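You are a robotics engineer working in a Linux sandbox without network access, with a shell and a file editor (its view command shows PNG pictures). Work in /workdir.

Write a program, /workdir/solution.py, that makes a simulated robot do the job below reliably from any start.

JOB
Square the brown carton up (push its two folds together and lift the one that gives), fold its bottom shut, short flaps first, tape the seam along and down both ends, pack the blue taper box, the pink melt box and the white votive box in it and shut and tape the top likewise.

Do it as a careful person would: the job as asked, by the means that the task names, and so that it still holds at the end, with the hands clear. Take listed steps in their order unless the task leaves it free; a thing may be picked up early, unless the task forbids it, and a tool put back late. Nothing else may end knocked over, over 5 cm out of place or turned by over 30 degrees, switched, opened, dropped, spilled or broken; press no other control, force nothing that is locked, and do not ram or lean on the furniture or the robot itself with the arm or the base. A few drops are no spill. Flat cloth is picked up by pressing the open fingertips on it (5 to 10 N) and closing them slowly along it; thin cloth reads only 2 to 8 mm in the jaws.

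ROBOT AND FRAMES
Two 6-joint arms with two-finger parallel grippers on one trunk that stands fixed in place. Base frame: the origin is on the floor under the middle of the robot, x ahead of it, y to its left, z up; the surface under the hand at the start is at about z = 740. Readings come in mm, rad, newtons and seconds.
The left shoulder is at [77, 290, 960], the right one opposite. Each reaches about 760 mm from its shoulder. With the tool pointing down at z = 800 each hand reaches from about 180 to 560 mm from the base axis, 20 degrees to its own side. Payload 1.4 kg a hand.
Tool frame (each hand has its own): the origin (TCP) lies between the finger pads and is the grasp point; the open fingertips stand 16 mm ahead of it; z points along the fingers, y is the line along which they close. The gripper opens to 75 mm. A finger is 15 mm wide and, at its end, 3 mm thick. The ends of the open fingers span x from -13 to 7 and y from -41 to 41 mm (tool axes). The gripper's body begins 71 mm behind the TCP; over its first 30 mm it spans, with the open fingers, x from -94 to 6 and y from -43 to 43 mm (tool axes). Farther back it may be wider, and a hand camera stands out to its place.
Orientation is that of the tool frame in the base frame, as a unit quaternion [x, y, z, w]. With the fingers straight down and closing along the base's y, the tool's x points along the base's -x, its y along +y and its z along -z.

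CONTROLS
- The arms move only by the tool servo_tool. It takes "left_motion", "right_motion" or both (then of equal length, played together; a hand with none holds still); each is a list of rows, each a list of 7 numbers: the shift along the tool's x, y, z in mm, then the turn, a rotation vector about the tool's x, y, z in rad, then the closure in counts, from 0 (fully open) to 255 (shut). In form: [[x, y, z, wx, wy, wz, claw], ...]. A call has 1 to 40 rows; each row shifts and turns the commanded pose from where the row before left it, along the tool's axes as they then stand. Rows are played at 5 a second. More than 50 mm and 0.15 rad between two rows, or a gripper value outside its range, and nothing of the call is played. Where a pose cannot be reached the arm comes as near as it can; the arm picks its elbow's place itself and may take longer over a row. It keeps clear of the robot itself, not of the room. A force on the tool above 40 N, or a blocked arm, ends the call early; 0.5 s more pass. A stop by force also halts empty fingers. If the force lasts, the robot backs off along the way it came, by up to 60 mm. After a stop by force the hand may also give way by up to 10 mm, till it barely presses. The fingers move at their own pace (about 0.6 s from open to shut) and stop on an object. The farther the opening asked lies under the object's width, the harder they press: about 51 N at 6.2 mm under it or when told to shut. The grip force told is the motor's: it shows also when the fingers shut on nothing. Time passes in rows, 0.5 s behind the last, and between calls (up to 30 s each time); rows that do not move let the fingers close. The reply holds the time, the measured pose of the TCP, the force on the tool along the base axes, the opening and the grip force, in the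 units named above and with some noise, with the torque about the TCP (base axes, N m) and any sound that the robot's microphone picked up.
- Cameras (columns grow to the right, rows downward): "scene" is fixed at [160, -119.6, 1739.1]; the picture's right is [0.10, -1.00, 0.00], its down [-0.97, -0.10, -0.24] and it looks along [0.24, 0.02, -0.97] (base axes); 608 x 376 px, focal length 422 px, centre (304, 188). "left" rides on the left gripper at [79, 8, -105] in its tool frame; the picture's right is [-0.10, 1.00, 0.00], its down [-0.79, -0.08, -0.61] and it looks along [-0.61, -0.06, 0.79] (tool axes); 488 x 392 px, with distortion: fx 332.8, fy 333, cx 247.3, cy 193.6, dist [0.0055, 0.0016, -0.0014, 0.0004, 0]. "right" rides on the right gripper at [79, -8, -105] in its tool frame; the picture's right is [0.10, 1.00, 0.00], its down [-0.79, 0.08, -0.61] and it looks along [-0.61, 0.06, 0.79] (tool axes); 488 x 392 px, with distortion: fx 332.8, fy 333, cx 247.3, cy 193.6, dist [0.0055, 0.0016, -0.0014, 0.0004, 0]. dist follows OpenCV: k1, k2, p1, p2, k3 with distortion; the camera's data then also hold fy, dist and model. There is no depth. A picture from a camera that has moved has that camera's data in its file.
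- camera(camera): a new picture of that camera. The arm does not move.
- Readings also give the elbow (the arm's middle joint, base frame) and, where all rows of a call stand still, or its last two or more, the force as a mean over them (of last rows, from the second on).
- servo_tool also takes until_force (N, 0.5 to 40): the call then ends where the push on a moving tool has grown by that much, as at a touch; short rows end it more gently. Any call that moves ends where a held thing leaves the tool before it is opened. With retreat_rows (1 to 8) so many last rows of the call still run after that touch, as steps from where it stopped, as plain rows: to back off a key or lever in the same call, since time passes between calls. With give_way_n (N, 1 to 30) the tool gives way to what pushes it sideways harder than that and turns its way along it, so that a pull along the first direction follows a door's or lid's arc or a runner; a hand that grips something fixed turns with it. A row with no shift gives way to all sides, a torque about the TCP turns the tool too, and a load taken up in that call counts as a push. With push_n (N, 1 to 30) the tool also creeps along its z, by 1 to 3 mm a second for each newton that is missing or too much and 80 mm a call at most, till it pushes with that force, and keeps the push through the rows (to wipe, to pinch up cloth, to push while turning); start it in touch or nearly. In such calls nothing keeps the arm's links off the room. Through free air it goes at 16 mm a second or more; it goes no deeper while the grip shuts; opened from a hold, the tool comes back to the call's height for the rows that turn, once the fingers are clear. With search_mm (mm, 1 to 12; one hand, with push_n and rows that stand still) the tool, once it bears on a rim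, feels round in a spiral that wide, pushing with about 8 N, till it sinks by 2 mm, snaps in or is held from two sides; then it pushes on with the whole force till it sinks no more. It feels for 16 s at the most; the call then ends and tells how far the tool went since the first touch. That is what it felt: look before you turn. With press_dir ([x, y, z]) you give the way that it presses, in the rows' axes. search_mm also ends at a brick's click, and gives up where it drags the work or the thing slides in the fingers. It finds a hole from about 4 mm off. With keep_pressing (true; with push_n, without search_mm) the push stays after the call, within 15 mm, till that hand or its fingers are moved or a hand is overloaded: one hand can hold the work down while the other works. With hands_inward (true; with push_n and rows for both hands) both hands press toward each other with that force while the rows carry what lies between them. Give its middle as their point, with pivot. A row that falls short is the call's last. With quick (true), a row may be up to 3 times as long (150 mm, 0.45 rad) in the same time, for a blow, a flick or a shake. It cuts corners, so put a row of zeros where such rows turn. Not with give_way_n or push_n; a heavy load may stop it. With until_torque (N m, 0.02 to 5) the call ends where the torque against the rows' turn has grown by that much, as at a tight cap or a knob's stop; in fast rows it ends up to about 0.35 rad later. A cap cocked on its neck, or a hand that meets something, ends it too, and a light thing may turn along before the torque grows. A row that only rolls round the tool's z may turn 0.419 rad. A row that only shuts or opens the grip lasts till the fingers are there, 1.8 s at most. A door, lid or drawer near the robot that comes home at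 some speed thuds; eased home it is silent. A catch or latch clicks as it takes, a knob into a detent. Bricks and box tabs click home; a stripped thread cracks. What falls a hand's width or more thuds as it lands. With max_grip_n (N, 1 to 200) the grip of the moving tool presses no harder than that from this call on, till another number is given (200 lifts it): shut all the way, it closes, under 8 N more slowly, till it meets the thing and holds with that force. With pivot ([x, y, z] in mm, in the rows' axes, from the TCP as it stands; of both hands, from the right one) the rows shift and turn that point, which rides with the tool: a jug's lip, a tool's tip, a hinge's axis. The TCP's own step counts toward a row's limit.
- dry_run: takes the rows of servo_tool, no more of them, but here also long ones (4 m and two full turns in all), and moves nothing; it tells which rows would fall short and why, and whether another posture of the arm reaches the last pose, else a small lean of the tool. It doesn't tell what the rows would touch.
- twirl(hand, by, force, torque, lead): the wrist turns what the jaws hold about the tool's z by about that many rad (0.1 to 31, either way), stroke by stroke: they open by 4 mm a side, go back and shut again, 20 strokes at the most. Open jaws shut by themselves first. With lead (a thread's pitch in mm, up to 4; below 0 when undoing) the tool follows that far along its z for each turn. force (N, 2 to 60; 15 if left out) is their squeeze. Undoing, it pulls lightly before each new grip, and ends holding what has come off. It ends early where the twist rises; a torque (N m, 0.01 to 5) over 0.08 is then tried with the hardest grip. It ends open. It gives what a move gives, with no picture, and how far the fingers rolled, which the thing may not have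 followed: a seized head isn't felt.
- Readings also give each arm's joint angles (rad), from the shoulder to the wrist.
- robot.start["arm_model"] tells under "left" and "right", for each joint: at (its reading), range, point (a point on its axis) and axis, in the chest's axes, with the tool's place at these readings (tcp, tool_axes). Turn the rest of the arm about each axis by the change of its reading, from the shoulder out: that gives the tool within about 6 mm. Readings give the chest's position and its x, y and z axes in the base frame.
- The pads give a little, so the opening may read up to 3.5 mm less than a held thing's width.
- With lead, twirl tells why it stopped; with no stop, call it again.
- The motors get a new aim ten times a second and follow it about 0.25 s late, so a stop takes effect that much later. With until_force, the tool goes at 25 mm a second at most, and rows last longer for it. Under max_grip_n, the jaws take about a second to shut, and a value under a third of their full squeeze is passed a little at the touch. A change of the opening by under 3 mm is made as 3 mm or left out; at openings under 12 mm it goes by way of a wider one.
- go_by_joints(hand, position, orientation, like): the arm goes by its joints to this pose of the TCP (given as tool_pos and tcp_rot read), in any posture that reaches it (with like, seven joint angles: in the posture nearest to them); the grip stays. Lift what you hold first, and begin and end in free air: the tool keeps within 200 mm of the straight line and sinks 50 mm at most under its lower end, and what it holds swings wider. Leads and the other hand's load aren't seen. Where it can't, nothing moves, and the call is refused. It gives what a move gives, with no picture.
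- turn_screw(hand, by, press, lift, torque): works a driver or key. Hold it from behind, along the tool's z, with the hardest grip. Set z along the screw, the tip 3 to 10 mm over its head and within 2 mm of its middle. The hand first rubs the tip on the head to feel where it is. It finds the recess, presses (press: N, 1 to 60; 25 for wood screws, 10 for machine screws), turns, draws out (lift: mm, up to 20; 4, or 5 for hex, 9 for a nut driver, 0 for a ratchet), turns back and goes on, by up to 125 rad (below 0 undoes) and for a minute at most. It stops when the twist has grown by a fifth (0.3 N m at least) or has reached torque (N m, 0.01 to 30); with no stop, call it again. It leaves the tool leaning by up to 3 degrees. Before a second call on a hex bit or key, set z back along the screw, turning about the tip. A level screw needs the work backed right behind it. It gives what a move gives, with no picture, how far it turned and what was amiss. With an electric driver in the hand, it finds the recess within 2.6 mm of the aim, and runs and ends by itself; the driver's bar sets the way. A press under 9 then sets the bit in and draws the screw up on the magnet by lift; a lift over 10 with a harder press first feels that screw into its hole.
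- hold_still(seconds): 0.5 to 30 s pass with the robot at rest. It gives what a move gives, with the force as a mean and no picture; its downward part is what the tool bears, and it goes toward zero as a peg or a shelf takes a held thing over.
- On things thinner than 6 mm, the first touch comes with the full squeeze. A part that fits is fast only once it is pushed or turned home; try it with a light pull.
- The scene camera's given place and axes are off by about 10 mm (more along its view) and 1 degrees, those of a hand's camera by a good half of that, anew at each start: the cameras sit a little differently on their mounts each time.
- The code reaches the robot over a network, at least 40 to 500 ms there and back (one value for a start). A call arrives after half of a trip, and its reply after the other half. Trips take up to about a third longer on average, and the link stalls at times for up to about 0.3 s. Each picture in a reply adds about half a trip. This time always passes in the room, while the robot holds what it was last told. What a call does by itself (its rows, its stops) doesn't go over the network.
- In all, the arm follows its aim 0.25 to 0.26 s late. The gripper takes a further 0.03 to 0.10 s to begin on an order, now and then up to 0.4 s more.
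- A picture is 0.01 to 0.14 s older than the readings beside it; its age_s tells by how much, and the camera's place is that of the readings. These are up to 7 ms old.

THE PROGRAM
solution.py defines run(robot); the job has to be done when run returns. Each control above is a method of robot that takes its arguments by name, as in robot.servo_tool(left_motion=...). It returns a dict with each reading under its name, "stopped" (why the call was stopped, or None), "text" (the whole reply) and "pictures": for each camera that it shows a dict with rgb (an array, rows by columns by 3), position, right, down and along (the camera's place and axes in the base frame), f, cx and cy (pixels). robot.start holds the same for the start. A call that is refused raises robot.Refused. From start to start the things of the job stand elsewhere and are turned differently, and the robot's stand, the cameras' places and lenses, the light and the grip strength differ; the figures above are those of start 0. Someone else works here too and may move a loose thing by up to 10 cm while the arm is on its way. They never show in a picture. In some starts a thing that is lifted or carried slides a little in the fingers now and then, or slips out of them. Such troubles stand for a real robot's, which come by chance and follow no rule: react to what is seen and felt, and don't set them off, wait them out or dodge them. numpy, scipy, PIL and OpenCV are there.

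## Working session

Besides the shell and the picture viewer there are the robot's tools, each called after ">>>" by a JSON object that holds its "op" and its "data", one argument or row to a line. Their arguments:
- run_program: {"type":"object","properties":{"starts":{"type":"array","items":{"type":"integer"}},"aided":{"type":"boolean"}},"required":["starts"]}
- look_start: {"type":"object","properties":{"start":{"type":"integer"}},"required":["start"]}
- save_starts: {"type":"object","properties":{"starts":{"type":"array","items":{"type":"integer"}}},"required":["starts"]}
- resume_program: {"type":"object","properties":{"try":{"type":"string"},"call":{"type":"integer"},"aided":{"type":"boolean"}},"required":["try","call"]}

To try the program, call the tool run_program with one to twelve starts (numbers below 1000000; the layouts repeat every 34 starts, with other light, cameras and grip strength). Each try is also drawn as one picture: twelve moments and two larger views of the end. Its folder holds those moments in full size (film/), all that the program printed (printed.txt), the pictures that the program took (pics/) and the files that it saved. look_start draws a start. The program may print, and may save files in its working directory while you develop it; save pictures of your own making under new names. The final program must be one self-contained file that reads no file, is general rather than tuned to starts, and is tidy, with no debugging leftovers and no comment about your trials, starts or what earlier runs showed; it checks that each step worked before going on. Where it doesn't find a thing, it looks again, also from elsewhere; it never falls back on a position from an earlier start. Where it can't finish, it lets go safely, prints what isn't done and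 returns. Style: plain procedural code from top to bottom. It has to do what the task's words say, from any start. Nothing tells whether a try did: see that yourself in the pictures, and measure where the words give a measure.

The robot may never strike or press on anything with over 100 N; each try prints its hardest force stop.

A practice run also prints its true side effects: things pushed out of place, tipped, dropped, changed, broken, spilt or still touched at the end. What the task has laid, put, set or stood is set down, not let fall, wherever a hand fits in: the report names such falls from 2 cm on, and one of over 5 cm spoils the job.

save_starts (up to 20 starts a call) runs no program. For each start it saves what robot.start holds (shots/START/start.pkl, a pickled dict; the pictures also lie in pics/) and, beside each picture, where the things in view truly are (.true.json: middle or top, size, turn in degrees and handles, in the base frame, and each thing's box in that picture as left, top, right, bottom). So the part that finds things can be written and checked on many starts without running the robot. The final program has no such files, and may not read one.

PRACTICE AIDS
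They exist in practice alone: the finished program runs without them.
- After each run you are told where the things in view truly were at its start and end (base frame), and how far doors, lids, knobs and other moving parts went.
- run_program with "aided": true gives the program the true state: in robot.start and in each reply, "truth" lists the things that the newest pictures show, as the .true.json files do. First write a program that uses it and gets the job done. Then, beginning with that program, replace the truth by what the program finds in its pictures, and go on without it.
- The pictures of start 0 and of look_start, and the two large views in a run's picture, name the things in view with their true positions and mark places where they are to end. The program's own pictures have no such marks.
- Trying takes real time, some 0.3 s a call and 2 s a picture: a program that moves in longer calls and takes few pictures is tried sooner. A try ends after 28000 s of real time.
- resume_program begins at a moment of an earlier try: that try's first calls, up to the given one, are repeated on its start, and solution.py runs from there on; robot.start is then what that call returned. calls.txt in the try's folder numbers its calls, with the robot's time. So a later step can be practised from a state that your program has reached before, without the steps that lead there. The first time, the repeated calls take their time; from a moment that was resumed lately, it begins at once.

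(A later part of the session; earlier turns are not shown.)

```bash
cd /workdir && cat src/a_motion.py
```

```text
"""Squares up a carton, tapes its bottom, packs three boxes into it and tapes its top.

Lengths are in mm, angles in degrees (joint readings in rad) and forces in newtons.
"""
import math
from contextlib import suppress
from functools import partial
from itertools import product

import cv2
import numpy as np
from scipy.optimize import least_squares
from scipy.spatial.transform import Rotation

HANDS = ('left', 'right')
X, Y, Z = np.eye(3)
TABLE = 740.0

LINK = {}   # the robot, its newest readings and what it has heard
ARM = {}    # for each hand: its kinematic model
HAND = {}   # for each hand: what it was last told and what it holds
ROOM = {}   # what has been found in the room


class Trouble(Exception):
    """A step did not work."""


def check(good, complaint):
    if not good:
        raise Trouble(complaint)


# ---------------------------------------------------------------- geometry

def vec(*values):
    return np.array(values, float)


def cos(degrees):
    return math.cos(math.radians(degrees))


def sin(degrees):
    return math.sin(math.radians(degrees))


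def norm(v):
    return float(np.linalg.norm(v))


def unit(v):
    return np.asarray(v, float) / norm(v)


def level(point):
    """The place on the table under a point."""
    return vec(point[0], point[1], TABLE)


def heading(degrees):
    return vec(cos(degrees), sin(degrees), 0)


def bearing(v):
    return math.degrees(math.atan2(v[1], v[0]))


def wrap(degrees, period=360):
    return (degrees + period / 2) % period - period / 2


def frame(z, x):
    """Axes with the given z, and with x as near the given one as it can be."""
    z = unit(z)
    x = unit(x - z * (x @ z))
    return np.column_stack([x, np.cross(z, x), z])


def matrix(turn):
    return cv2.Rodrigues(np.asarray(turn, float))[0]


def rotvec(R):
    return Rotation.from_matrix(R).as_rotvec()


def about(axis, degrees):
    return matrix(unit(axis) * math.radians(degrees))


def between(a, b, share):
    return a[0] + (b[0] - a[0]) * share, a[1] @ matrix(rotvec(a[1].T @ b[1]) * share)


def steps(a, b, shift, turn):
    """How many steps of at most this shift and turn (rad) lead from one pose to another."""
    return max(1, math.ceil(max(norm(a[0] - b[0]) / shift, norm(rotvec(a[1].T @ b[1])) / turn) - 1e-6))


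# ---------------------------------------------------------------- kinematics

JOINTS = [0, 1, 3, 4, 5, 6]
TCP = np.zeros(3)                                         # the grasp point, tool frame
TIP = vec(-3, 0, 16)                                      # middle of the fingertips, tool frame
STIFFNESS = vec(80, 80, 80, 10, 10, 10)                   # of the joints, N m / rad
FRICTION = vec(0.58, 0.78, 0.64, 0.22, 0.19, 0.16)        # of unloaded joints, N m
BINDING = vec(0.16, 0.16, 0.16, 0.03, 0.03, 0.03)         # share of a joint's load that adds to its friction
ELBOW = 0.52                                              # the least bend at which the arm still follows well, rad
SAG = 0.04                                                # share of the arm's weight that the motors leave unborne
EXACT = np.zeros(15)   # an arm's errors: of its six joints, of its base's place, of its camera's place and turn


def load_arms(start):
    chest = vec(*start['chest position'])
    for hand in HANDS:
        model = start['arm_model'][hand]
        ARM[hand] = dict(at=np.array(model['at'])[JOINTS], range=np.array(model['range'])[JOINTS],
                         points=np.array(model['point'])[JOINTS] + chest,
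                         axes=np.array([unit(a) for a in np.array(model['axis'])[JOINTS]]),
                         p=vec(*model['tcp']) + chest, R=np.array(model['tool_axes']).T, errors=EXACT)
        HAND[hand] = dict(claw=0, load=None, held=[])
        anchor(hand)


def forward(hand, q, errors=None):
    """Tool position, tool axes, joint points and joint axes where the joints read q."""
    arm = ARM[hand]
    errors = arm['errors'] if errors is None else errors
    R, shift, points, axes = np.eye(3), errors[6:9], [], []
    for point, axis, angle in zip(arm['points'], arm['axes'], q + np.radians(errors[:6]) - arm['at']):
        points.append(R @ point + shift)
        axes.append(R @ axis)
        R = R @ matrix(axis * angle)
        shift = points[-1] - R @ point
    return R @ arm['p'] + shift, R @ arm['R'], np.array(points), np.array(axes)


def inverse(hand, p, R, q, rounds=40):
    """Joint angles near q that reach a pose, and by how much they miss it."""
    low, high = ARM[hand]['range'].T
    for _ in range(rounds):
        now, axes_now, points, axes = forward(hand, q)
        miss = np.r_[p - now, 200 * rotvec(R @ axes_now.T)]
        if norm(miss) < 0.1:
            break
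        slope = np.vstack([np.cross(axes, now - points).T, 200 * axes.T])
        change = np.linalg.solve(slope.T @ slope + 30 * np.eye(6), slope.T @ miss)
        q = np.clip(q + change * min(1, 0.4 / np.abs(change).max()), low + 0.02, high - 0.02)
    return q, norm(miss)


def shoulder(hand):
    return ARM[hand]['points'][0]


def facing(hand, p, roll=0.0):
    """Joint angles with the arm turned toward a point and the hand pointing down."""
    turn = math.radians(bearing(p - shoulder(hand))) * ARM[hand]['axes'][0][2]
    return vec(turn, 0.4, 1.4, 1.0, math.pi / 2, roll)


def best_posture(hand, point, R, on, weights, margin):
    """Joint angles, clear of their limits, that bring the tool's point `on` to `point` in axes near R."""
    low, high = ARM[hand]['range'].T
    low, high = low + math.radians(margin), high - math.radians(margin)
    low[2] = ELBOW

    def miss(q, weigh):
        p, axes = forward(hand, q)[:2]
        return np.r_[p + axes @ on - point, weigh @ rotvec(axes @ R.T)]

    def slope(q, weigh):
        p, tool_axes, points, axes = forward(hand, q)
        return np.vstack([np.cross(axes, p + tool_axes @ on - points).T, weigh @ axes.T])

    q = facing(hand, point)
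    for scale in (60, 6):
        q = least_squares(miss, q, slope, (low, high), xtol=1e-3, ftol=1e-4, max_nfev=60, args=(scale * np.diag(weights) @ R.T,)).x
    return q


def nearest(hand, point, R, on=TIP, weights=(1, 1, 1), margin=8):
    """The axes nearest to R in which the arm brings the tool's point `on` to `point`."""
    return forward(hand, best_posture(hand, point, R, on, weights, margin))[1]


def posture(hand, p, R):
    """Joint angles that reach a pose, or None."""
    for roll in (0, -1.5, 1.5, None):
        start = best_posture(hand, p, R, TCP, (20, 20, 20), 2) if roll is None else facing(hand, p, roll)
        q, miss = inverse(hand, p, R, start, 30)
        if miss < 3:
            return q
    return None


# ---------------------------------------------------------------- motion

def call(control, **arguments):
    reply = getattr(LINK['robot'], control)(**arguments)
    if 'left_tool_pos' in reply:
        LINK['now'] = reply
    LINK['heard'] += str(reply.get('heard', ''))
    return reply


def joints(hand):
    return np.array(LINK['now'][hand + '_joint angles'])[JOINTS]


def reading(hand):
    now = LINK['now']
    return joints(hand), vec(*now[hand + '_tool_pos']), Rotation.from_quat(now[hand + '_tcp_rot']).as_matrix()


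def corrected(hand, q, p, R, errors=None):
    """Where the tool truly is at these readings."""
    read, true = forward(hand, q, EXACT), forward(hand, q, errors)
    return p + true[0] - read[0], true[1] @ read[1].T @ R


def pose(hand):
    return corrected(hand, *reading(hand))


def place(hand, on=TIP):
    p, R = pose(hand)
    return p + R @ on


def opening(hand):
    return LINK['now'][hand + '_gripper_width']


def claw(gap):
    return round(255 * (1 - gap / 75))


def way(point, R, force=None, gap=None, on=TIP):
    """A waypoint: the tool's point `on` lies at `point` and pushes with `force`, the jaws `gap` apart."""
    return point - R @ on, R, None if gap is None else claw(gap), None if force is None else (force, on)


def leads(hand, q, push):
    """How far the soft joints have to be led to bear their load and to push, and how much farther to move."""
    p, R, points, axes = forward(hand, q)
    weight, torque = np.zeros(6), np.zeros(6)
    for last, middle, force in ((2, points[1:3].mean(axis=0), 13), (3, points[2:4].mean(axis=0), 10),
                                (6, p + R @ vec(-35, 0, -140), 15)):
        weight[:last] += np.cross(axes, middle - points)[:last, 2] * force / 1000
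    for burden in (HAND[hand]['load'], push):
        if burden is not None:
            torque += np.cross(axes, p + R @ burden[1] - points) @ burden[0] / 1000
    return (torque + SAG * weight) / STIFFNESS, (FRICTION + BINDING * np.abs(weight + torque)) / STIFFNESS


def anchor(hand):
    """Makes the pose that the arm reads its commanded pose, from which all later rows count."""
    q, p, R = reading(hand)
    HAND[hand].update(told=q, aim=(p, R), push=None, anchored=False)
    with suppress(LINK['robot'].Refused):
        call('go_by_joints', hand=hand, position=p.tolist(), orientation=Rotation.from_matrix(R).as_quat().tolist(),
             like=LINK['now'][hand + '_joint angles'])
        HAND[hand]['anchored'] = True
    adopt(hand)


def adopt(hand, normals=(), on=TIP):
    """Lets the next move start from where the hand has got to, so that it makes up what is missing.

    Along the normals of what the point `on` presses against, the goal stays, and so does the force.
    """
    state = HAND[hand]
    p, R = pose(hand)
    for normal in normals:
        p = p + normal * (normal @ (state['goal'][0] + state['goal'][1] @ on - p - R @ on))
    q = inverse(hand, p, R, joints(hand))[0]
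    lead, friction = leads(hand, q, state['push'])
    trail = np.clip((state['told'] - q - lead) / friction, -1, 1)
    state.update(goal=(p, R), q=q, trail=trail, extra=state['told'] - q - lead - friction * trail)


def blend(a, b, share):
    if a is None and b is None:
        return None
    a, b = a or (0 * b[0], b[1]), b or (0 * a[0], a[1])
    return a[0] + (b[0] - a[0]) * share, a[1] + (b[1] - a[1]) * share


def advance(hand, last, goal, **changes):
    """The state in which the hand is at a goal near the last one."""
    q, miss = inverse(hand, *goal, last['q'])
    check(miss < 20, 'a pose is out of reach')
    state = dict(last, goal=goal, q=q, trail=np.clip(last['trail'] + (q - last['q']) / 0.002, -1, 1), **changes)
    lead, friction = leads(hand, q, state['push'])
    low, high = ARM[hand]['range'].T
    told = np.clip(q + lead + friction * state['trail'] + state['extra'], low + 0.005, high - 0.005)
    return dict(state, told=told, aim=forward(hand, told, EXACT)[:2])


def plan(ways, shift, turn, swing, free):
    """The states that the hands pass through, one for each row."""
    states = {hand: [dict(HAND[hand])] for hand in ways}
    for index in range(len(next(iter(ways.values())))):
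        starts = {hand: states[hand][-1] for hand in ways}
        ends = {hand: (*ways[hand][index], None, None)[:4] for hand in ways}
        count = max(steps(starts[hand]['goal'], ends[hand], shift, turn) for hand in ways)
        if swing:
            arcs = {hand: posture(hand, *ends[hand][:2]) for hand in ways}
            check(all(q is not None for q in arcs.values()), 'a pose is out of reach')
            count = max(count, *(int(np.abs(arcs[hand] - starts[hand]['q']).max() / (1.3 * turn)) for hand in ways))
        for share in np.arange(1, count + 1) / count:
            news = {}
            for hand in ways:
                start, (_, _, jaws, push) = starts[hand], ends[hand]
                if swing:
                    goal = forward(hand, start['q'] + (arcs[hand] - start['q']) * share)[:2]
                else:
                    goal = between(start['goal'], ends[hand], share)
                news[hand] = advance(hand, states[hand][-1], goal, push=blend(start['push'], push, share),
                                     extra=start['extra'] * (1 - share * free), claw=start['claw'] if jaws is None else jaws)
            parts = max(steps(states[hand][-1]['aim'], news[hand]['aim'], 48, 0.145) for hand in ways)
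            for hand, new in news.items():
                aim = states[hand][-1]['aim']
                states[hand] += [dict(new, aim=between(aim, new['aim'], (k + 1) / parts)) for k in range(parts)]
    return states


def row(a, b, jaws):
    return [*(a[1].T @ (b[0] - a[0])).tolist(), *rotvec(a[1].T @ b[1]).tolist(), jaws]


def servo(**arguments):
    reply = call('servo_tool', **arguments)
    if reply['stopped'] or 'out of reach' in reply['text']:
        for hand in HANDS:
            anchor(hand)
        raise Trouble(reply['stopped'] or 'a move fell short')
    for hand in HANDS:
        check(HAND[hand]['load'] is None or opening(hand) > 15, 'the %s hand has lost its load' % hand)


def play(ways, shift=30, turn=0.11, rest=1, swing=False, free=False, **options):
    """Plays each hand's waypoints, in straight lines or (swing) by the joints, and rests for some rows."""
    states = plan(ways, shift, turn, swing, free)
    for hand in ways:
        states[hand] += states[hand][-1:] * rest
    for first in range(0, len(states[hand]) - 1, 40):
        rows = {}
        for hand in ways:
            part = states[hand][first:first + 41]
            rows[hand + '_motion'] = [row(a['aim'], b['aim'], b['claw']) for a, b in zip(part, part[1:])]
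            HAND[hand] = dict(part[-1])
        servo(**rows, **options)


def press_on(ways, **options):
    """Like play, but from where the hands are: what holds them up meets more force with every call."""
    for hand in ways:
        adopt(hand)
    play(ways, **options)


def move(ways, **options):
    """Like play, but through free air: it drops the force that was built up before."""
    for hand in ways:
        if not HAND[hand]['anchored']:
            anchor(hand)
    press_on(ways, free=True, **options)


def wedge(hand, end, normals=(), **options):
    """Presses on among flaps. They spring about between the jaws, so a stop for a thing that has left these does not count."""
    for _ in range(4):
        try:
            adopt(hand, normals)
            return play({hand: [end]}, shift=8, **options)
        except Trouble as trouble:
            check('left the tool' in str(trouble), str(trouble))


def grip(hand, gap, force=200):
    """Works the jaws in place and gives their opening."""
    HAND[hand]['claw'] = claw(gap)
    servo(**{hand + '_motion': [[0] * 6 + [claw(gap)]] * 3}, max_grip_n=force)
    return opening(hand)


def let_go(hand, gap):
    HAND[hand].update(load=None, held=[])
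    grip(hand, gap)


def lift_off(hand, rise):
    """Raises the hand straight up."""
    point, R = place(hand), pose(hand)[1]
    move({hand: [way(point + Z * up, nearest(hand, point + Z * up, R)) for up in (rise / 3, rise * 2 / 3, rise)]})


# ---------------------------------------------------------------- ways through free air

FINGER = [(-3, 0, 8, 10), (-15, 3, -20, 22), (-15, 12, -55, 25), (-50, 12, -60, 25), (-80, 15, -62, 20)]
PALM = [(-44, 0, -110, 45), (-44, 0, -170, 45), (40, 0, -120, 12), (93, 0, -118, 22)]


def balls(hand, q, gap=None):
    """Middles and radii of balls that fill the hand, what it holds and the arm."""
    p, R, points, _ = forward(hand, q)
    half = (75 * (1 - HAND[hand]['claw'] / 255) if gap is None else gap) / 2
    fingers = [(x, side * (half + y), z, r) for side in (-1, 1) for x, y, z, r in FINGER]
    tool = np.array(fingers + PALM + HAND[hand]['held'], float)
    links = [points[k] + (points[k + 1] - points[k]) * share for k in (1, 2) for share in (0.3, 0.55, 0.8, 1)]
    return np.vstack([p + tool[:, :3] @ R.T, links, points[4]]), np.r_[tool[:, 3], [45] * 9]


def clearance(hand, q, gap=None):
    """How far the arm stays from the table, the other arm, the robot's shelf and the carton."""
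    middles, radii = balls(hand, q, gap)
    other = HANDS[hand == 'left']
    others, sizes = balls(other, HAND[other]['q'])
    room = np.minimum(middles[:, 2] - TABLE, (np.linalg.norm(middles[:, None] - others, axis=2) - sizes - 20).min(axis=1))
    for middle, along, half, top in [(vec(60, 0, 0), X, (100, 500), 870), *ROOM.get('blocks', [])]:
        offset = middles - middle
        out = np.column_stack([np.abs(offset @ along) - half[0], np.abs(offset @ np.cross(Z, along)) - half[1],
                               middles[:, 2] - top])
        room = np.minimum(room, np.linalg.norm(np.maximum(out, 0), axis=1) + np.minimum(out.max(axis=1), 0))
    return (room - radii).min()


def raised(hand, q, rise):
    """Joint angles that hold the tool higher up, turned as little as may be."""
    p, R = forward(hand, q)[:2]
    up, miss = inverse(hand, p + Z * rise, R, q, 15)
    if miss < 1 and up[2] > min(q[2], 0.6) - 0.01 and abs(up[3]) < max(1.42, abs(q[3]) + 0.01):
        return up
    up = q.copy()
    for _ in range(12):
        now, _, points, axes = forward(hand, up)
        slope = np.cross(axes, now - points).T[:, :3]
        up[:3] += 0.7 * np.linalg.solve(slope.T @ slope + 100 * np.eye(3), slope.T @ (p + Z * rise - now))
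        up[2] = max(up[2], min(q[2], 0.6))
    low, high = ARM[hand]['range'].T
    return np.clip(up, low + 0.05, high - 0.05)


def free_rises(hand, q):
    """The postures straight above q, by their rise, from the first that is clear of everything."""
    above = {rise: raised(hand, q, rise) for rise in range(0, 281, 40)}
    room = {rise: min(clearance(hand, up), 5) for rise, up in above.items()}
    return {rise: up for rise, up in above.items() if rise >= max(room, key=room.get)}


def route(hand, end):
    """Waypoints that lead up, over and down to a pose."""
    first, last = joints(hand), posture(hand, *end[:2])
    check(last is not None, 'a pose is out of reach')
    ups, downs = (free_rises(hand, q) for q in (first, last))
    spare = [clearance(hand, q) - 3 for q in (first, last)]
    low = [forward(hand, q)[0][2] - 3 for q in (first, last)]
    best = None
    for up, down in sorted(((a, b) for a in ups for b in downs), key=sum):
        worst = 0
        for share in np.linspace(0, 1, 17):
            q = ups[up] + (downs[down] - ups[up]) * share
            need = min(25, spare[0] + 100 * share + up, spare[1] + 100 * (1 - share) + down)
            height = min(TABLE + 130, low[0] + 900 * share + up, low[1] + 900 * (1 - share) + down)
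            worst = min(worst, clearance(hand, q) - need, forward(hand, q)[0][2] - height)
            if best is not None and worst <= best[0]:
                break
        if best is None or worst > best[0]:
            best = worst, [forward(hand, q)[:2] for q, rise in ((ups[up], up), (downs[down], down)) if rise]
        if worst >= 0:
            break
    return best[1] + [end]


def travel(hand, end):
    """Goes through free air to a waypoint."""
    path = route(hand, end)
    try:
        move({hand: path}, swing=True)
    except Trouble:
        check(HAND[hand]['load'] is None, 'the %s hand was held up with its load' % hand)
        park(hand)
        move({hand: route(hand, end)}, swing=True)


def arch(hand, end, on, rise):
    """Goes to a waypoint with the tool's point `on` on a flat arch, while the tool turns as the joints would turn it."""
    first, last = joints(hand), posture(hand, *end[:2])
    check(last is not None, 'a pose is out of reach')
    start, path = place(hand, on), []
    for share in np.arange(1, 6) / 6:
        point = start + (end[0] + end[1] @ on - start) * share + Z * rise * sin(180 * share)
        path.append(way(point, nearest(hand, point, forward(hand, first + (last - first) * share)[1], on), on=on))
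    move({hand: path + [end]})


def park(*hands):
    """Turns the arms aside, out of the scene camera's view of the table."""
    ways = {}
    for hand in hands or HANDS:
        out = heading(90 if hand == 'left' else -100)
        end = level(shoulder(hand)) + out * 290 + Z * 300, frame(out * sin(20) - Z * cos(20), -out)
        if norm(pose(hand)[0] - end[0]) > 40:
            ways[hand] = route(hand, end)
    count = max(map(len, ways.values()), default=0)
    if ways:
        move({hand: path + path[-1:] * (count - len(path)) for hand, path in ways.items()}, shift=45, turn=0.13, rest=0, swing=True)
```

```bash
cd /workdir && cat src/b_vision.py src/b_vision2.py src/b_vision3.py
```

```text
# ---------------------------------------------------------------- pictures

def shoot(name):
    """A new picture with its camera's data."""
    view = call('camera', camera=name)['pictures'][name]
    image = np.asarray(view['rgb'], np.float32)
    lens = np.array([[view['f'], 0, view['cx']], [0, view.get('fy', view['f']), view['cy']], [0, 0, 1]])
    if any(view.get('dist', ())):
        image = cv2.undistort(image, lens, vec(*view['dist']))
    given = vec(*view['position']), np.column_stack([view['right'], view['down'], view['along']])
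    camera = dict(name=name, image=image, lens=lens, given=given, reading=reading(name) if name in HANDS else None)
    camera = placed(camera, ARM[name]['errors'] if name in HANDS else ROOM.get('scene errors', EXACT))
    camera['tint'] = tints(camera)
    return dict(camera, shown=1 - arms_in(camera))


def placed(camera, errors):
    """The camera where it truly is, with these errors of its mount and of its arm."""
    spot, axes = camera['given']
    shift, turn = errors[-6:-3], matrix(np.radians(errors[-3:]))
    if camera['name'] not in HANDS:
        return dict(camera, place=spot + shift, axes=turn @ axes)
    q, p, R = camera['reading']
    true_p, true_R = corrected(camera['name'], q, p, R, errors)
    return dict(camera, place=true_p + true_R @ (R.T @ (spot - p) + shift), axes=true_R @ turn @ R.T @ axes)


def project(camera, points):
    rays = (np.asarray(points, float) - camera['place']) @ camera['axes'] @ camera['lens'].T
    return rays[..., :2] / np.maximum(rays[..., 2:], 1)


def sample(camera, image, points):
    """The image's values at a grid of points in the room."""
    return cv2.remap(np.float32(image), np.float32(project(camera, points)), None, cv2.INTER_LINEAR)


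def overhead(camera, image, middle, half, step):
    """The camera turned to look straight down on a square about a point, with `step` mm to a pixel."""
    size, axes = int(2 * half / step) + 1, np.diag([1.0, -1.0, -1.0])
    ray = (middle - camera['place']) @ axes
    lens = np.array([[ray[2], 0, half - ray[0]], [0, ray[2], half - ray[1]], [0, 0, step]]) / step
    warp = lens @ axes @ camera['axes'] @ np.linalg.inv(camera['lens'])
    return dict(place=camera['place'], axes=axes, lens=lens, image=cv2.warpPerspective(image, warp, (size, size)))


def outline(camera, solids):
    """A mask of what some convex solids, each given by its corners, cover in the picture."""
    mask = np.zeros(camera['image'].shape[:2], np.uint8)
    for corners in solids:
        pixels = np.clip(project(camera, corners) * 16, -1e5, 1e5).round().astype(np.int32)
        cv2.fillConvexPoly(mask, cv2.convexHull(pixels), 1, shift=4)
    return mask


def widened(mask, pixels):
    return cv2.dilate(mask, cv2.getStructuringElement(cv2.MORPH_ELLIPSE, (2 * pixels + 1,) * 2))


def tones(rgb):
    """Logarithms of brightness, of red over green and of blue over green."""
    red, green, blue = np.moveaxis(np.log(rgb + 4), -1, 0)
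    return np.stack([np.log(rgb.mean(axis=-1) + 4), red - green, blue - green], axis=-1)


def tints(camera):
    """The picture's tones, counted from the table's light grey."""
    values = tones(overhead(camera, camera['image'], vec(500, 0, TABLE), 560, 8)['image']).reshape(-1, 3)
    values = values[(values[:, 0] > 4.2) & (np.abs(values[:, 1:]) < 0.2).all(axis=1)]
    grey = np.median(values, axis=0) if len(values) else vec(5, 0, 0)
    for width in (0.08, 0.05, 0.04, 0.04):
        weights = np.exp(-(((values - grey) / (6 * width, width, width)) ** 2).sum(axis=1))
        grey = (weights @ values + 1e-6 * grey) / (weights.sum() + 1e-6)
    return (tones(camera['image']) - grey).astype(np.float32)


TINTS = dict(card=(-0.4, 0.22, -0.33), blue=(-0.55, -0.41, 0.46), pink=(0.05, 0.38, 0.11), green=(-0.65, -0.47, -0.33),
             orange=(-0.45, 0.41, -0.72), wood=(0.1, 0.14, -0.3), dark=(-1.3, 0, 0), table=(0, 0, 0))


def likeness(tint, wanted, others):
    """From 1, where the picture has one of the wanted tints, to -1, where it has one of the others."""
    def away(choices):
        return np.min([np.linalg.norm((tint - np.float32(c)) * np.float32([0.25, 1, 1]), axis=-1) for c in choices], axis=0)
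    return np.clip((away(others) - away(wanted)) / 0.15, -1, 1)


def arms_in(camera):
    """A mask of what the arms hide."""
    masks = {hand: np.zeros(camera['image'].shape[:2], np.uint8) for hand in HANDS}
    for hand in HANDS:
        middles, radii = balls(hand, joints(hand), opening(hand))
        for middle, radius in zip(middles, radii):
            depth = (middle - camera['place']) @ camera['axes'][:, 2]
            if depth > radius:
                pixel = np.clip(project(camera, middle), -1e4, 1e4).astype(int).tolist()
                cv2.circle(masks[hand], pixel, int(camera['lens'][0, 0] * (radius + 8) / depth), 1, -1)
    if camera['name'] in HANDS:
        tint = cv2.blur(camera['tint'], (3, 3))
        dark = (np.linalg.norm(tint[..., 1:], axis=-1) < 0.16) & (tint[..., 0] < -0.55)
        masks[camera['name']] &= widened(cv2.erode(np.uint8(dark), np.ones((5, 5))), 5)
    return masks['left'] | masks['right']


def whiteness(camera, point):
    """From 1, where the picture is brighter than the grey about it, to -1, for a box near a point; print does not count."""
    scale = camera['lens'][0, 0] / norm(point - camera['place'])
    bright, colour = camera['tint'][..., 0], cv2.blur(np.linalg.norm(camera['tint'][..., 1:], axis=-1), (3, 3))
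    bright = cv2.morphologyEx(cv2.GaussianBlur(bright, (3, 3), 0), cv2.MORPH_CLOSE, np.ones((int(4 * scale) * 2 + 3,) * 2))
    around, window = -0.5, (int(170 * scale),) * 2
    for _ in range(4):
        grey = np.float32((colour < 0.12) & (bright > around - 0.22))
        around = cv2.blur(bright * grey, window) / (cv2.blur(grey, window) + 1e-3)
    return np.clip(np.minimum((bright - around - 0.04) / 0.07, (0.19 - colour) / 0.05), -1, 1) * camera['shown']


def signs(camera, *colours):
    """From 1, where the picture shows one of these colours, over 0, where it is hidden, to -1."""
    others = [tint for name, tint in TINTS.items() if name not in colours and (name != 'wood' or camera['name'] == 'scene')]
    return likeness(camera['tint'], [TINTS[name] for name in colours], others) * camera['shown']


def locate(camera, evidence, shape, guess, reach, yaws, loose=(), rim=0.0):
    """The pose (x, y, yaw and what else is loose) in which a shape covers the evidence best, and how well it does.

    It is sought within `reach` of the guess, in the given turns from it; `rim` weighs a clear margin round it.
    """
    def view(at, margin, step):
        corners = np.vstack(shape(*at))
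        middle = (corners.min(axis=0) + corners.max(axis=0)) / 2
        plain = overhead(camera, evidence[:1, :1], middle, 0, 1)
        return overhead(camera, evidence, middle, np.linalg.norm(project(plain, corners), axis=1).max() + margin, step)

    def pattern(top, at, step):
        inside = outline(top, shape(*at))
        return inside * np.float32(1 + rim) - rim * widened(inside, round(12 / step)) if rim else inside

    guess = vec(*guess)
    wide, narrow, best = view(guess, reach + 16, 4), view(guess, 16, 4), (-np.inf, guess)
    for yaw in yaws:
        at = guess + np.eye(len(guess))[2] * yaw
        scores = cv2.matchTemplate(wide['image'], np.float32(pattern(narrow, at, 4)), cv2.TM_CCORR)
        _, score, _, spot = cv2.minMaxLoc(scores)
        at[:2] += (spot + narrow['lens'][:2, 2] - wide['lens'][:2, 2]) * (4, -4)
        best = max(best, (score, at), key=lambda pair: pair[0])

    def fitness(at):
        strain = sum(((value - usual) / give) ** 2 for value, usual, give in zip(at[3:], guess[3:], loose))
        return cv2.mean(top['image'] * pattern(top, at, step))[0] * top['image'].size * step ** 2 - 100 * strain

    at = best[1]
    for step, strides in ((2, (8, 4, 2)), (0.8, (1, 0.5))):
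        top = view(at, 30, step)
        score = fitness(at)
        for stride in strides:
            for _ in range(12):
                before, first = score, at
                for change in [*np.diag(vec(1, 1, 0.6, *[1] * len(loose)) * stride), None]:
                    change = at - first if change is None else change
                    for trial in (at + change, at - change):
                        if (value := fitness(trial)) > score:
                            at, score = trial, value
                            break
                if score == before:
                    break
    inside = outline(top, shape(*at))
    border, margin = (widened(part, 15) - widened(part, 4) for part in (1 - inside, inside))
    return at, (cv2.mean(top['image'], border)[0], -cv2.mean(top['image'], margin)[0], score * (1000 / step / top['lens'][0, 0]) ** 2)


# ---------------------------------------------------------------- the shapes of things

LENGTH, WIDTH, DEPTH, FLAP, BOARD = 210.0, 150.0, 101.0, 75.0, 3.5
SIZES = {'blue': (165, 48, 26), 'pink': (105, 52, 34), 'white': (125, 44, 40)}
CUBE = np.array([(a, b, c) for a in (0, 1) for b in (0, 1) for c in (0, 1)], float)


def slab(corner, *edges):
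    return corner + CUBE @ np.array(edges)


def box_shape(name, x, y, yaw, low=0, base=TABLE):
    length, width, height = SIZES[name]
    along, across = heading(yaw) * length, heading(yaw + 90) * width
    return [slab(vec(x, y, base + low) - (along + across) / 2, along, across, Z * (height - low))]


def lying_shape(x, y, yaw, angle):
    """The carton on its side, opened by an angle; x and y are its middle when it is flat."""
    right, ahead = heading(yaw), heading(yaw + 90)
    fold, rise = vec(x, y, TABLE + BOARD) - right * (LENGTH + WIDTH) / 2, right * cos(angle) + Z * sin(angle)
    out, long, short = Z * cos(angle) - right * sin(angle), ahead * (DEPTH + 2 * FLAP), ahead * (DEPTH + 2 * FLAP - 2 * BOARD)
    return [slab(fold - long / 2, right * LENGTH, long, -Z * BOARD),
            slab(fold - long / 2 + rise * WIDTH, right * LENGTH, long, Z * BOARD),
            slab(fold - short / 2, rise * WIDTH, short, out * BOARD),
            slab(fold - short / 2 + right * LENGTH, rise * WIDTH, short, -out * BOARD)]


def standing_shape(rim, x, y, yaw, shear, *bends):
    """The carton's walls and upper flaps; these are bent in by their angles: near end, far end, near side, far side."""
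    along, across, solids = heading(yaw), heading(yaw + 90 + shear), []
    for bend, (out, side) in zip(bends, ((along * LENGTH, across * WIDTH), (-along * LENGTH, across * WIDTH),
                                         (across * WIDTH, along * LENGTH), (-across * WIDTH, along * LENGTH))):
        high = rim - TABLE - BOARD * (norm(side) < norm(out))
        normal, foot = unit(out - side * (side @ out) / (side @ side)), vec(x, y, TABLE) + (out - side) / 2
        solids += [slab(foot - unit(side) * 2, side + unit(side) * 4, Z * high, normal * BOARD),
                   slab(foot + Z * high + unit(side) * 3, side - unit(side) * 6, (Z * cos(bend) - normal * sin(bend)) * FLAP,
                        (normal * cos(bend) + Z * sin(bend)) * BOARD)]
    if rim < TABLE + DEPTH + FLAP / 2:
        solids.append(slab(vec(x, y, TABLE) - (along * LENGTH + across * WIDTH) / 2, along * LENGTH, across * WIDTH, Z))
    return solids


def height_of(carton):
    return carton['rim'] + BOARD + FLAP * cos(min(carton['bends']))


def gun_shape(x, y, yaw):
    """The tape gun's green hub and handle; x and y are the middle of the hub."""
    along, across = heading(yaw), heading(yaw + 90)
    hub = [vec(x, y, TABLE + 56) + heading(turn) * 37 for turn in range(0, 360, 15)]
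    return [np.array(hub), slab(vec(x, y, TABLE + 12) - along * 191 - across * 38, along * 130, across * 22, Z * 34)]


# ---------------------------------------------------------------- calibration

EYE, GAZE = vec(79, 0, -105), unit(vec(-0.49, 0, 0.88))   # a hand's camera, and a line just over its fingertips
APEX = vec(5, 0, 15)                                      # the end of the shut fingers as that camera sees it
ARM_SPREAD = vec(1.2, 0.8, 0.8, 3.5, 2.5, 1.3, 20, 20, 20, 3.5, 3.5, 3.5, 0.5, 0.5, 0.5)
SCENE_SPREAD = vec(7, 7, 12, 0.8, 0.8, 0.7)


def viewpoint(hand, target, distance, lean, turn):
    """A posture in which the hand's camera looks at a point, leaning by a vector and with its top toward a bearing."""
    R = frame(lean - Z, heading(turn)) @ frame(GAZE, X).T
    return best_posture(hand, target, R, EYE + GAZE * distance, (7, 7, 7), 8)


def viewpoints(hand, target, count):
    """Free postures, as unlike each other as may be, in which the hand's camera looks at a point."""
    out, found = bearing(target - shoulder(hand)), []
    for distance, side, turn in product((300, 420, 540), range(-120, 121, 30), (-110, -40, 40, 110)):
        if distance > 500 and len(found) > 3 * count:
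            break
        q = viewpoint(hand, target, distance, heading(out + side) * distance / 520, out + 180 + turn)
        p, R, points, _ = forward(hand, q)
        aimed = unit(target - p - R @ EYE) @ R @ GAZE > cos(10)
        if aimed and p[0] < 540 and p[2] > TABLE + 100 and points[3][0] > 150 and q[2] > 0.55 and q[1] > -0.5 and clearance(hand, q, 0) > 50:
            found.append(q)
    chosen = found[:1]
    while len(chosen) < min(count, len(found)):
        chosen.append(max(found, key=lambda q: min(norm((q - other) * (2, 1, 1, 1, 1.5, 0.6)) for other in chosen)))
    return sorted(chosen, key=lambda q: q[5])


def find_apex(cameras):
    """The pixel where the shut fingers end, from pictures of one hand's camera before changing backgrounds."""
    _, p, R = cameras[0]['reading']
    u, v = project(placed(cameras[0], EXACT), p + R @ APEX).astype(int)
    bright = np.percentile([camera['image'].mean(axis=2) for camera in cameras], 70, axis=0)
    window = cv2.GaussianBlur(bright, (3, 3), 0)[v - 40:v + 50, u - 50:u + 50]
    dark = window < (np.percentile(window[-15:], 8) + np.percentile(window[:15], 20)) / 2
    labels = cv2.connectedComponents(np.uint8(dark))[1]
    rows, columns = np.nonzero(labels == np.bincount(labels[-5:][dark[-5:]], minlength=1).argmax())
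    return vec(columns[rows < rows.min() + 8].mean() + u - 50, rows.min() + v - 40)


def find_edges(camera, evidence, solids, reach):
    """Points of the solids' outline, its normals there and the pixels where the evidence shows that edge cleanly."""
    covered, points, normals = outline(camera, solids), [], []
    for corners in solids:
        pixels = project(camera, corners)
        hull = cv2.convexHull(np.float32(pixels), returnPoints=False).ravel()
        for a, b in zip(hull, np.roll(hull, -1)):
            count = int(norm(corners[b] - corners[a]) / 12)
            for share in (np.arange(count) + 1) / (count + 1):
                points.append(corners[a] + (corners[b] - corners[a]) * share)
                normals.append(unit(pixels[b] - pixels[a])[::-1] * (1, -1))
    points, normals, offsets = np.array(points), np.array(normals), np.arange(-reach, reach + 0.1, 0.5)
< truncated lines 282-284 >
..._NEAREST)[:, len(offsets) // 2 + 4].astype(bool)
    step = np.clip(np.cumsum(profiles, axis=1).argmax(axis=1), 6, len(offsets) - 8)
    near = np.take_along_axis(profiles, step[:, None] + np.arange(-6, 8), axis=1)
    clean = outer & (near[:, :3].min(axis=1) > 0.4) & (near[:, -3:].max(axis=1) < -0.6)
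    shift = offsets[step] + 0.25 + np.clip(near / 0.5, -1, 1).sum(axis=1) / 4
    return points[clean], normals[clean], (project(camera, points) + normals * shift[:, None])[clean]


def calibrate(cameras, flat):
    """Finds the errors of both arms and of all cameras from their pictures of the flat carton."""
    spread = np.r_[ARM_SPREAD, ARM_SPREAD, SCENE_SPREAD, 30, 30, 3]
    middle, solids = vec(*flat[:2], TABLE), lying_shape(*flat)
    own = {hand: [camera for camera in cameras if camera['name'] == hand] for hand in HANDS}
    apex = {hand: find_apex(own[hand]) for hand in HANDS}
    home = {hand: posture(hand, level(shoulder(hand)) + vec(390, 0, 36), frame(-Z, -X)) for hand in HANDS}

    def errors(x, name):
        return dict(left=x[:15], right=x[15:30], scene=x[30:36])[name]

    def from_carton(x, camera):
        """The camera, moved so that it sees the carton as the errors x have it."""
        camera, back = placed(camera, errors(x, camera['name'])), about(Z, -x[38])
        return dict(camera, place=middle + back @ (camera['place'] - middle - vec(*x[36:38], 0)), axes=back @ camera['axes'])

    def gaps(x):
        return [((project(from_carton(x, camera), points) - pixels) * normals).sum(axis=1)
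                for camera, (points, normals, pixels) in zip(cameras, edges)]

    def misfit(scaled, width):
        x, parts = scaled * spread, [scaled]
        parts += [np.arctan(gap / width) * width * 0.26 for gap in gaps(x)]
        for hand in HANDS:
            camera = placed(own[hand][0], errors(x, hand))
            p, R = corrected(hand, *camera['reading'], errors(x, hand))
            parts.append(np.arctan((project(camera, p + R @ APEX) - apex[hand]) / 12) * 18)
            parts.append((forward(hand, home[hand], errors(x, hand))[0] - forward(hand, home[hand], EXACT)[0]) / 4)
        return np.concatenate(parts)

    edges, x, evidences = [], 0 * spread, [signs(camera, 'card') for camera in cameras]
    for camera, evidence in zip(cameras, evidences):
        seen = locate(camera, evidence, lying_shape, flat, 60, (-6, 0, 6), (0.5,))[0]
        points, normals, pixels = find_edges(camera, evidence, lying_shape(*seen), 14)
        edges.append(((points - vec(*seen[:2], TABLE)) @ about(Z, seen[2] - flat[2]) + middle, normals, pixels))
    for width, reach in ((12, 22), (4, 12), (2, 8), (2, 8)):
        x = least_squares(misfit, x / spread, args=(width,), max_nfev=8).x * spread
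        edges = [find_edges(from_carton(x, camera), evidence, solids, reach) for camera, evidence in zip(cameras, evidences)]
    check(np.mean([np.sum(np.abs(gap) < 2.5) > 15 for gap in gaps(x)]) > 0.6, 'the pictures of the carton disagree')
    for hand in HANDS:
        ARM[hand]['errors'] = errors(x, hand)
        adopt(hand)
    ROOM['scene errors'] = errors(x, 'scene')


# ---------------------------------------------------------------- finding things

def best_of(fits):
    return max(fits, key=lambda found: found[1][2])


def find_flat(camera):
    """The flat carton. The slits between its upper flaps lie off its middle, which tells its two ways round apart."""
    def slits(turn):
        grid = heading(turn) * np.arange(-44, -15)[:, None, None] + heading(turn + 90) * np.r_[-115:-60:3, 60:115:3][:, None]
        bright = sample(camera, camera['tint'][..., 0], vec(x, y, TABLE + 9) + grid).mean(axis=1)
        return np.median(bright) - bright.min()

    evidence = signs(camera, 'card', 'orange')
    (x, y, yaw, _), fit = locate(camera, evidence, lying_shape, (480, -100, -90, 2), 300, range(-90, 90, 6), (2,), 0.5)
    return dict(middle=vec(x, y, TABLE), yaw=wrap(max(yaw, yaw + 180, key=slits)), open=2) if min(fit) > 0.2 else None


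def find_lying(camera, flat):
    """The carton on its side, near where it lay, however far it is open."""
    evidence = signs(camera, 'card', 'orange')
    (x, y, yaw, angle), fit = best_of(locate(camera, evidence, lying_shape, (*flat['middle'][:2], flat['yaw'], angle), 110,
                                             range(-24, 25, 6), (30,), 0.5) for angle in (4, 40, 65, 88))
    return dict(middle=vec(x, y, TABLE), yaw=yaw, open=abs(angle)) if min(fit) > 0.2 else None


def find_box(camera, name, near=(500, 100), reach=400):
    """A box on the table; its yaw points toward the left arm."""
    shape = partial(box_shape, name, low=39 * (name == 'white'))
    evidence = whiteness(camera, level(near)) if name == 'white' else signs(camera, name)
    (x, y, yaw), fit = locate(camera, evidence, shape, (*near[:2], 0), reach, range(0, 180, 10), (), 0.7)
    toward = bearing(shoulder('left') - vec(x, y, 0))
    sure = min(fit) > 0.25 and (name != 'white' or reach < 200 or fit[0] + fit[1] > 1.55)
    return dict(name=name, middle=vec(x, y, TABLE), yaw=toward + wrap(yaw - toward, 180)) if sure else None


def find_gun(camera, near=(500, -300), reach=400):
    (x, y, yaw), fit = locate(camera, signs(camera, 'green'), gun_shape, (*near[:2], 0), reach, range(0, 360, 10), (), 0.5)
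    return dict(name='gun', middle=vec(x, y, TABLE), yaw=wrap(yaw)) if min(fit) > 0.3 else None


def find_standing(camera, carton):
    """The standing carton, near where it is expected and with its flaps as expected, and the share of its top seam under tape."""
    guess = (*carton['middle'][:2], carton['yaw'], carton['shear'], *carton['bends'])
    loose = (carton['give'], *(2 if bend in (0, 90) else 8 for bend in carton['bends']))
    (x, y, yaw, shear, *_), fit = locate(camera, signs(camera, 'card', 'orange'), partial(standing_shape, carton['rim']),
                                         guess, 120, range(-30, 31, 6), loose, 0.5)
    seam = heading(yaw) * np.arange(-95, 96, 5)[:, None, None] + heading(yaw + 90) * np.arange(-12, 13, 3)[:, None]
    tape = sample(camera, signs(camera, 'orange'), vec(x, y, height_of(carton)) + seam).mean(axis=1) > 0
    return dict(carton, middle=vec(x, y, TABLE), yaw=yaw, shear=shear, tape=tape.mean()) if min(fit) > 0.3 else None


def seek(what, find, hand, spots):
    """Looks for a thing with the scene camera, and then with a hand's camera from above some spots."""
    park()
    found = find(shoot('scene'))
    for spot in spots:
        if not found:
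            out = bearing(level(spot) - shoulder(hand))
            travel(hand, forward(hand, viewpoint(hand, level(spot), 480, heading(out) * 0.35, out + 180))[:2])
            found = find(shoot(hand))
    check(found, 'the %s was not found' % what)
    return found


def measure_table(camera, solids):
    """The table's front edge, and where other things than these solids begin on the left."""
    tint = cv2.blur(camera['tint'], (3, 3))
    bare = (np.linalg.norm(tint[..., 1:], axis=-1) < 0.06) & (tint[..., 0] > -0.45) & (tint[..., 0] < 0.2)
    known = camera['shown'] * (1 - widened(outline(camera, solids), 5))
    ground = overhead(camera, np.float32((2 * bare - 1) * known), vec(500, 0, TABLE), 480, 4)['image']
    x, y = np.meshgrid(np.arange(20, 981, 4), np.arange(480, -481, -4))
    rise = np.minimum(ground[:, 3:], -ground[:, :-3]).clip(0).sum(axis=0)
    front = x[0, np.argmax(np.convolve(rise, (1, 2, 1), 'same') * (np.abs(x[0, :-3] - 310) < 150))] + 6
    taken = cv2.morphologyEx(np.uint8(ground < -0.5), cv2.MORPH_OPEN, np.ones((7, 7))) > 0
    return front, y[taken & (x > front + 60) & (x < front + 290) & (y > 0)].min(initial=480)
```

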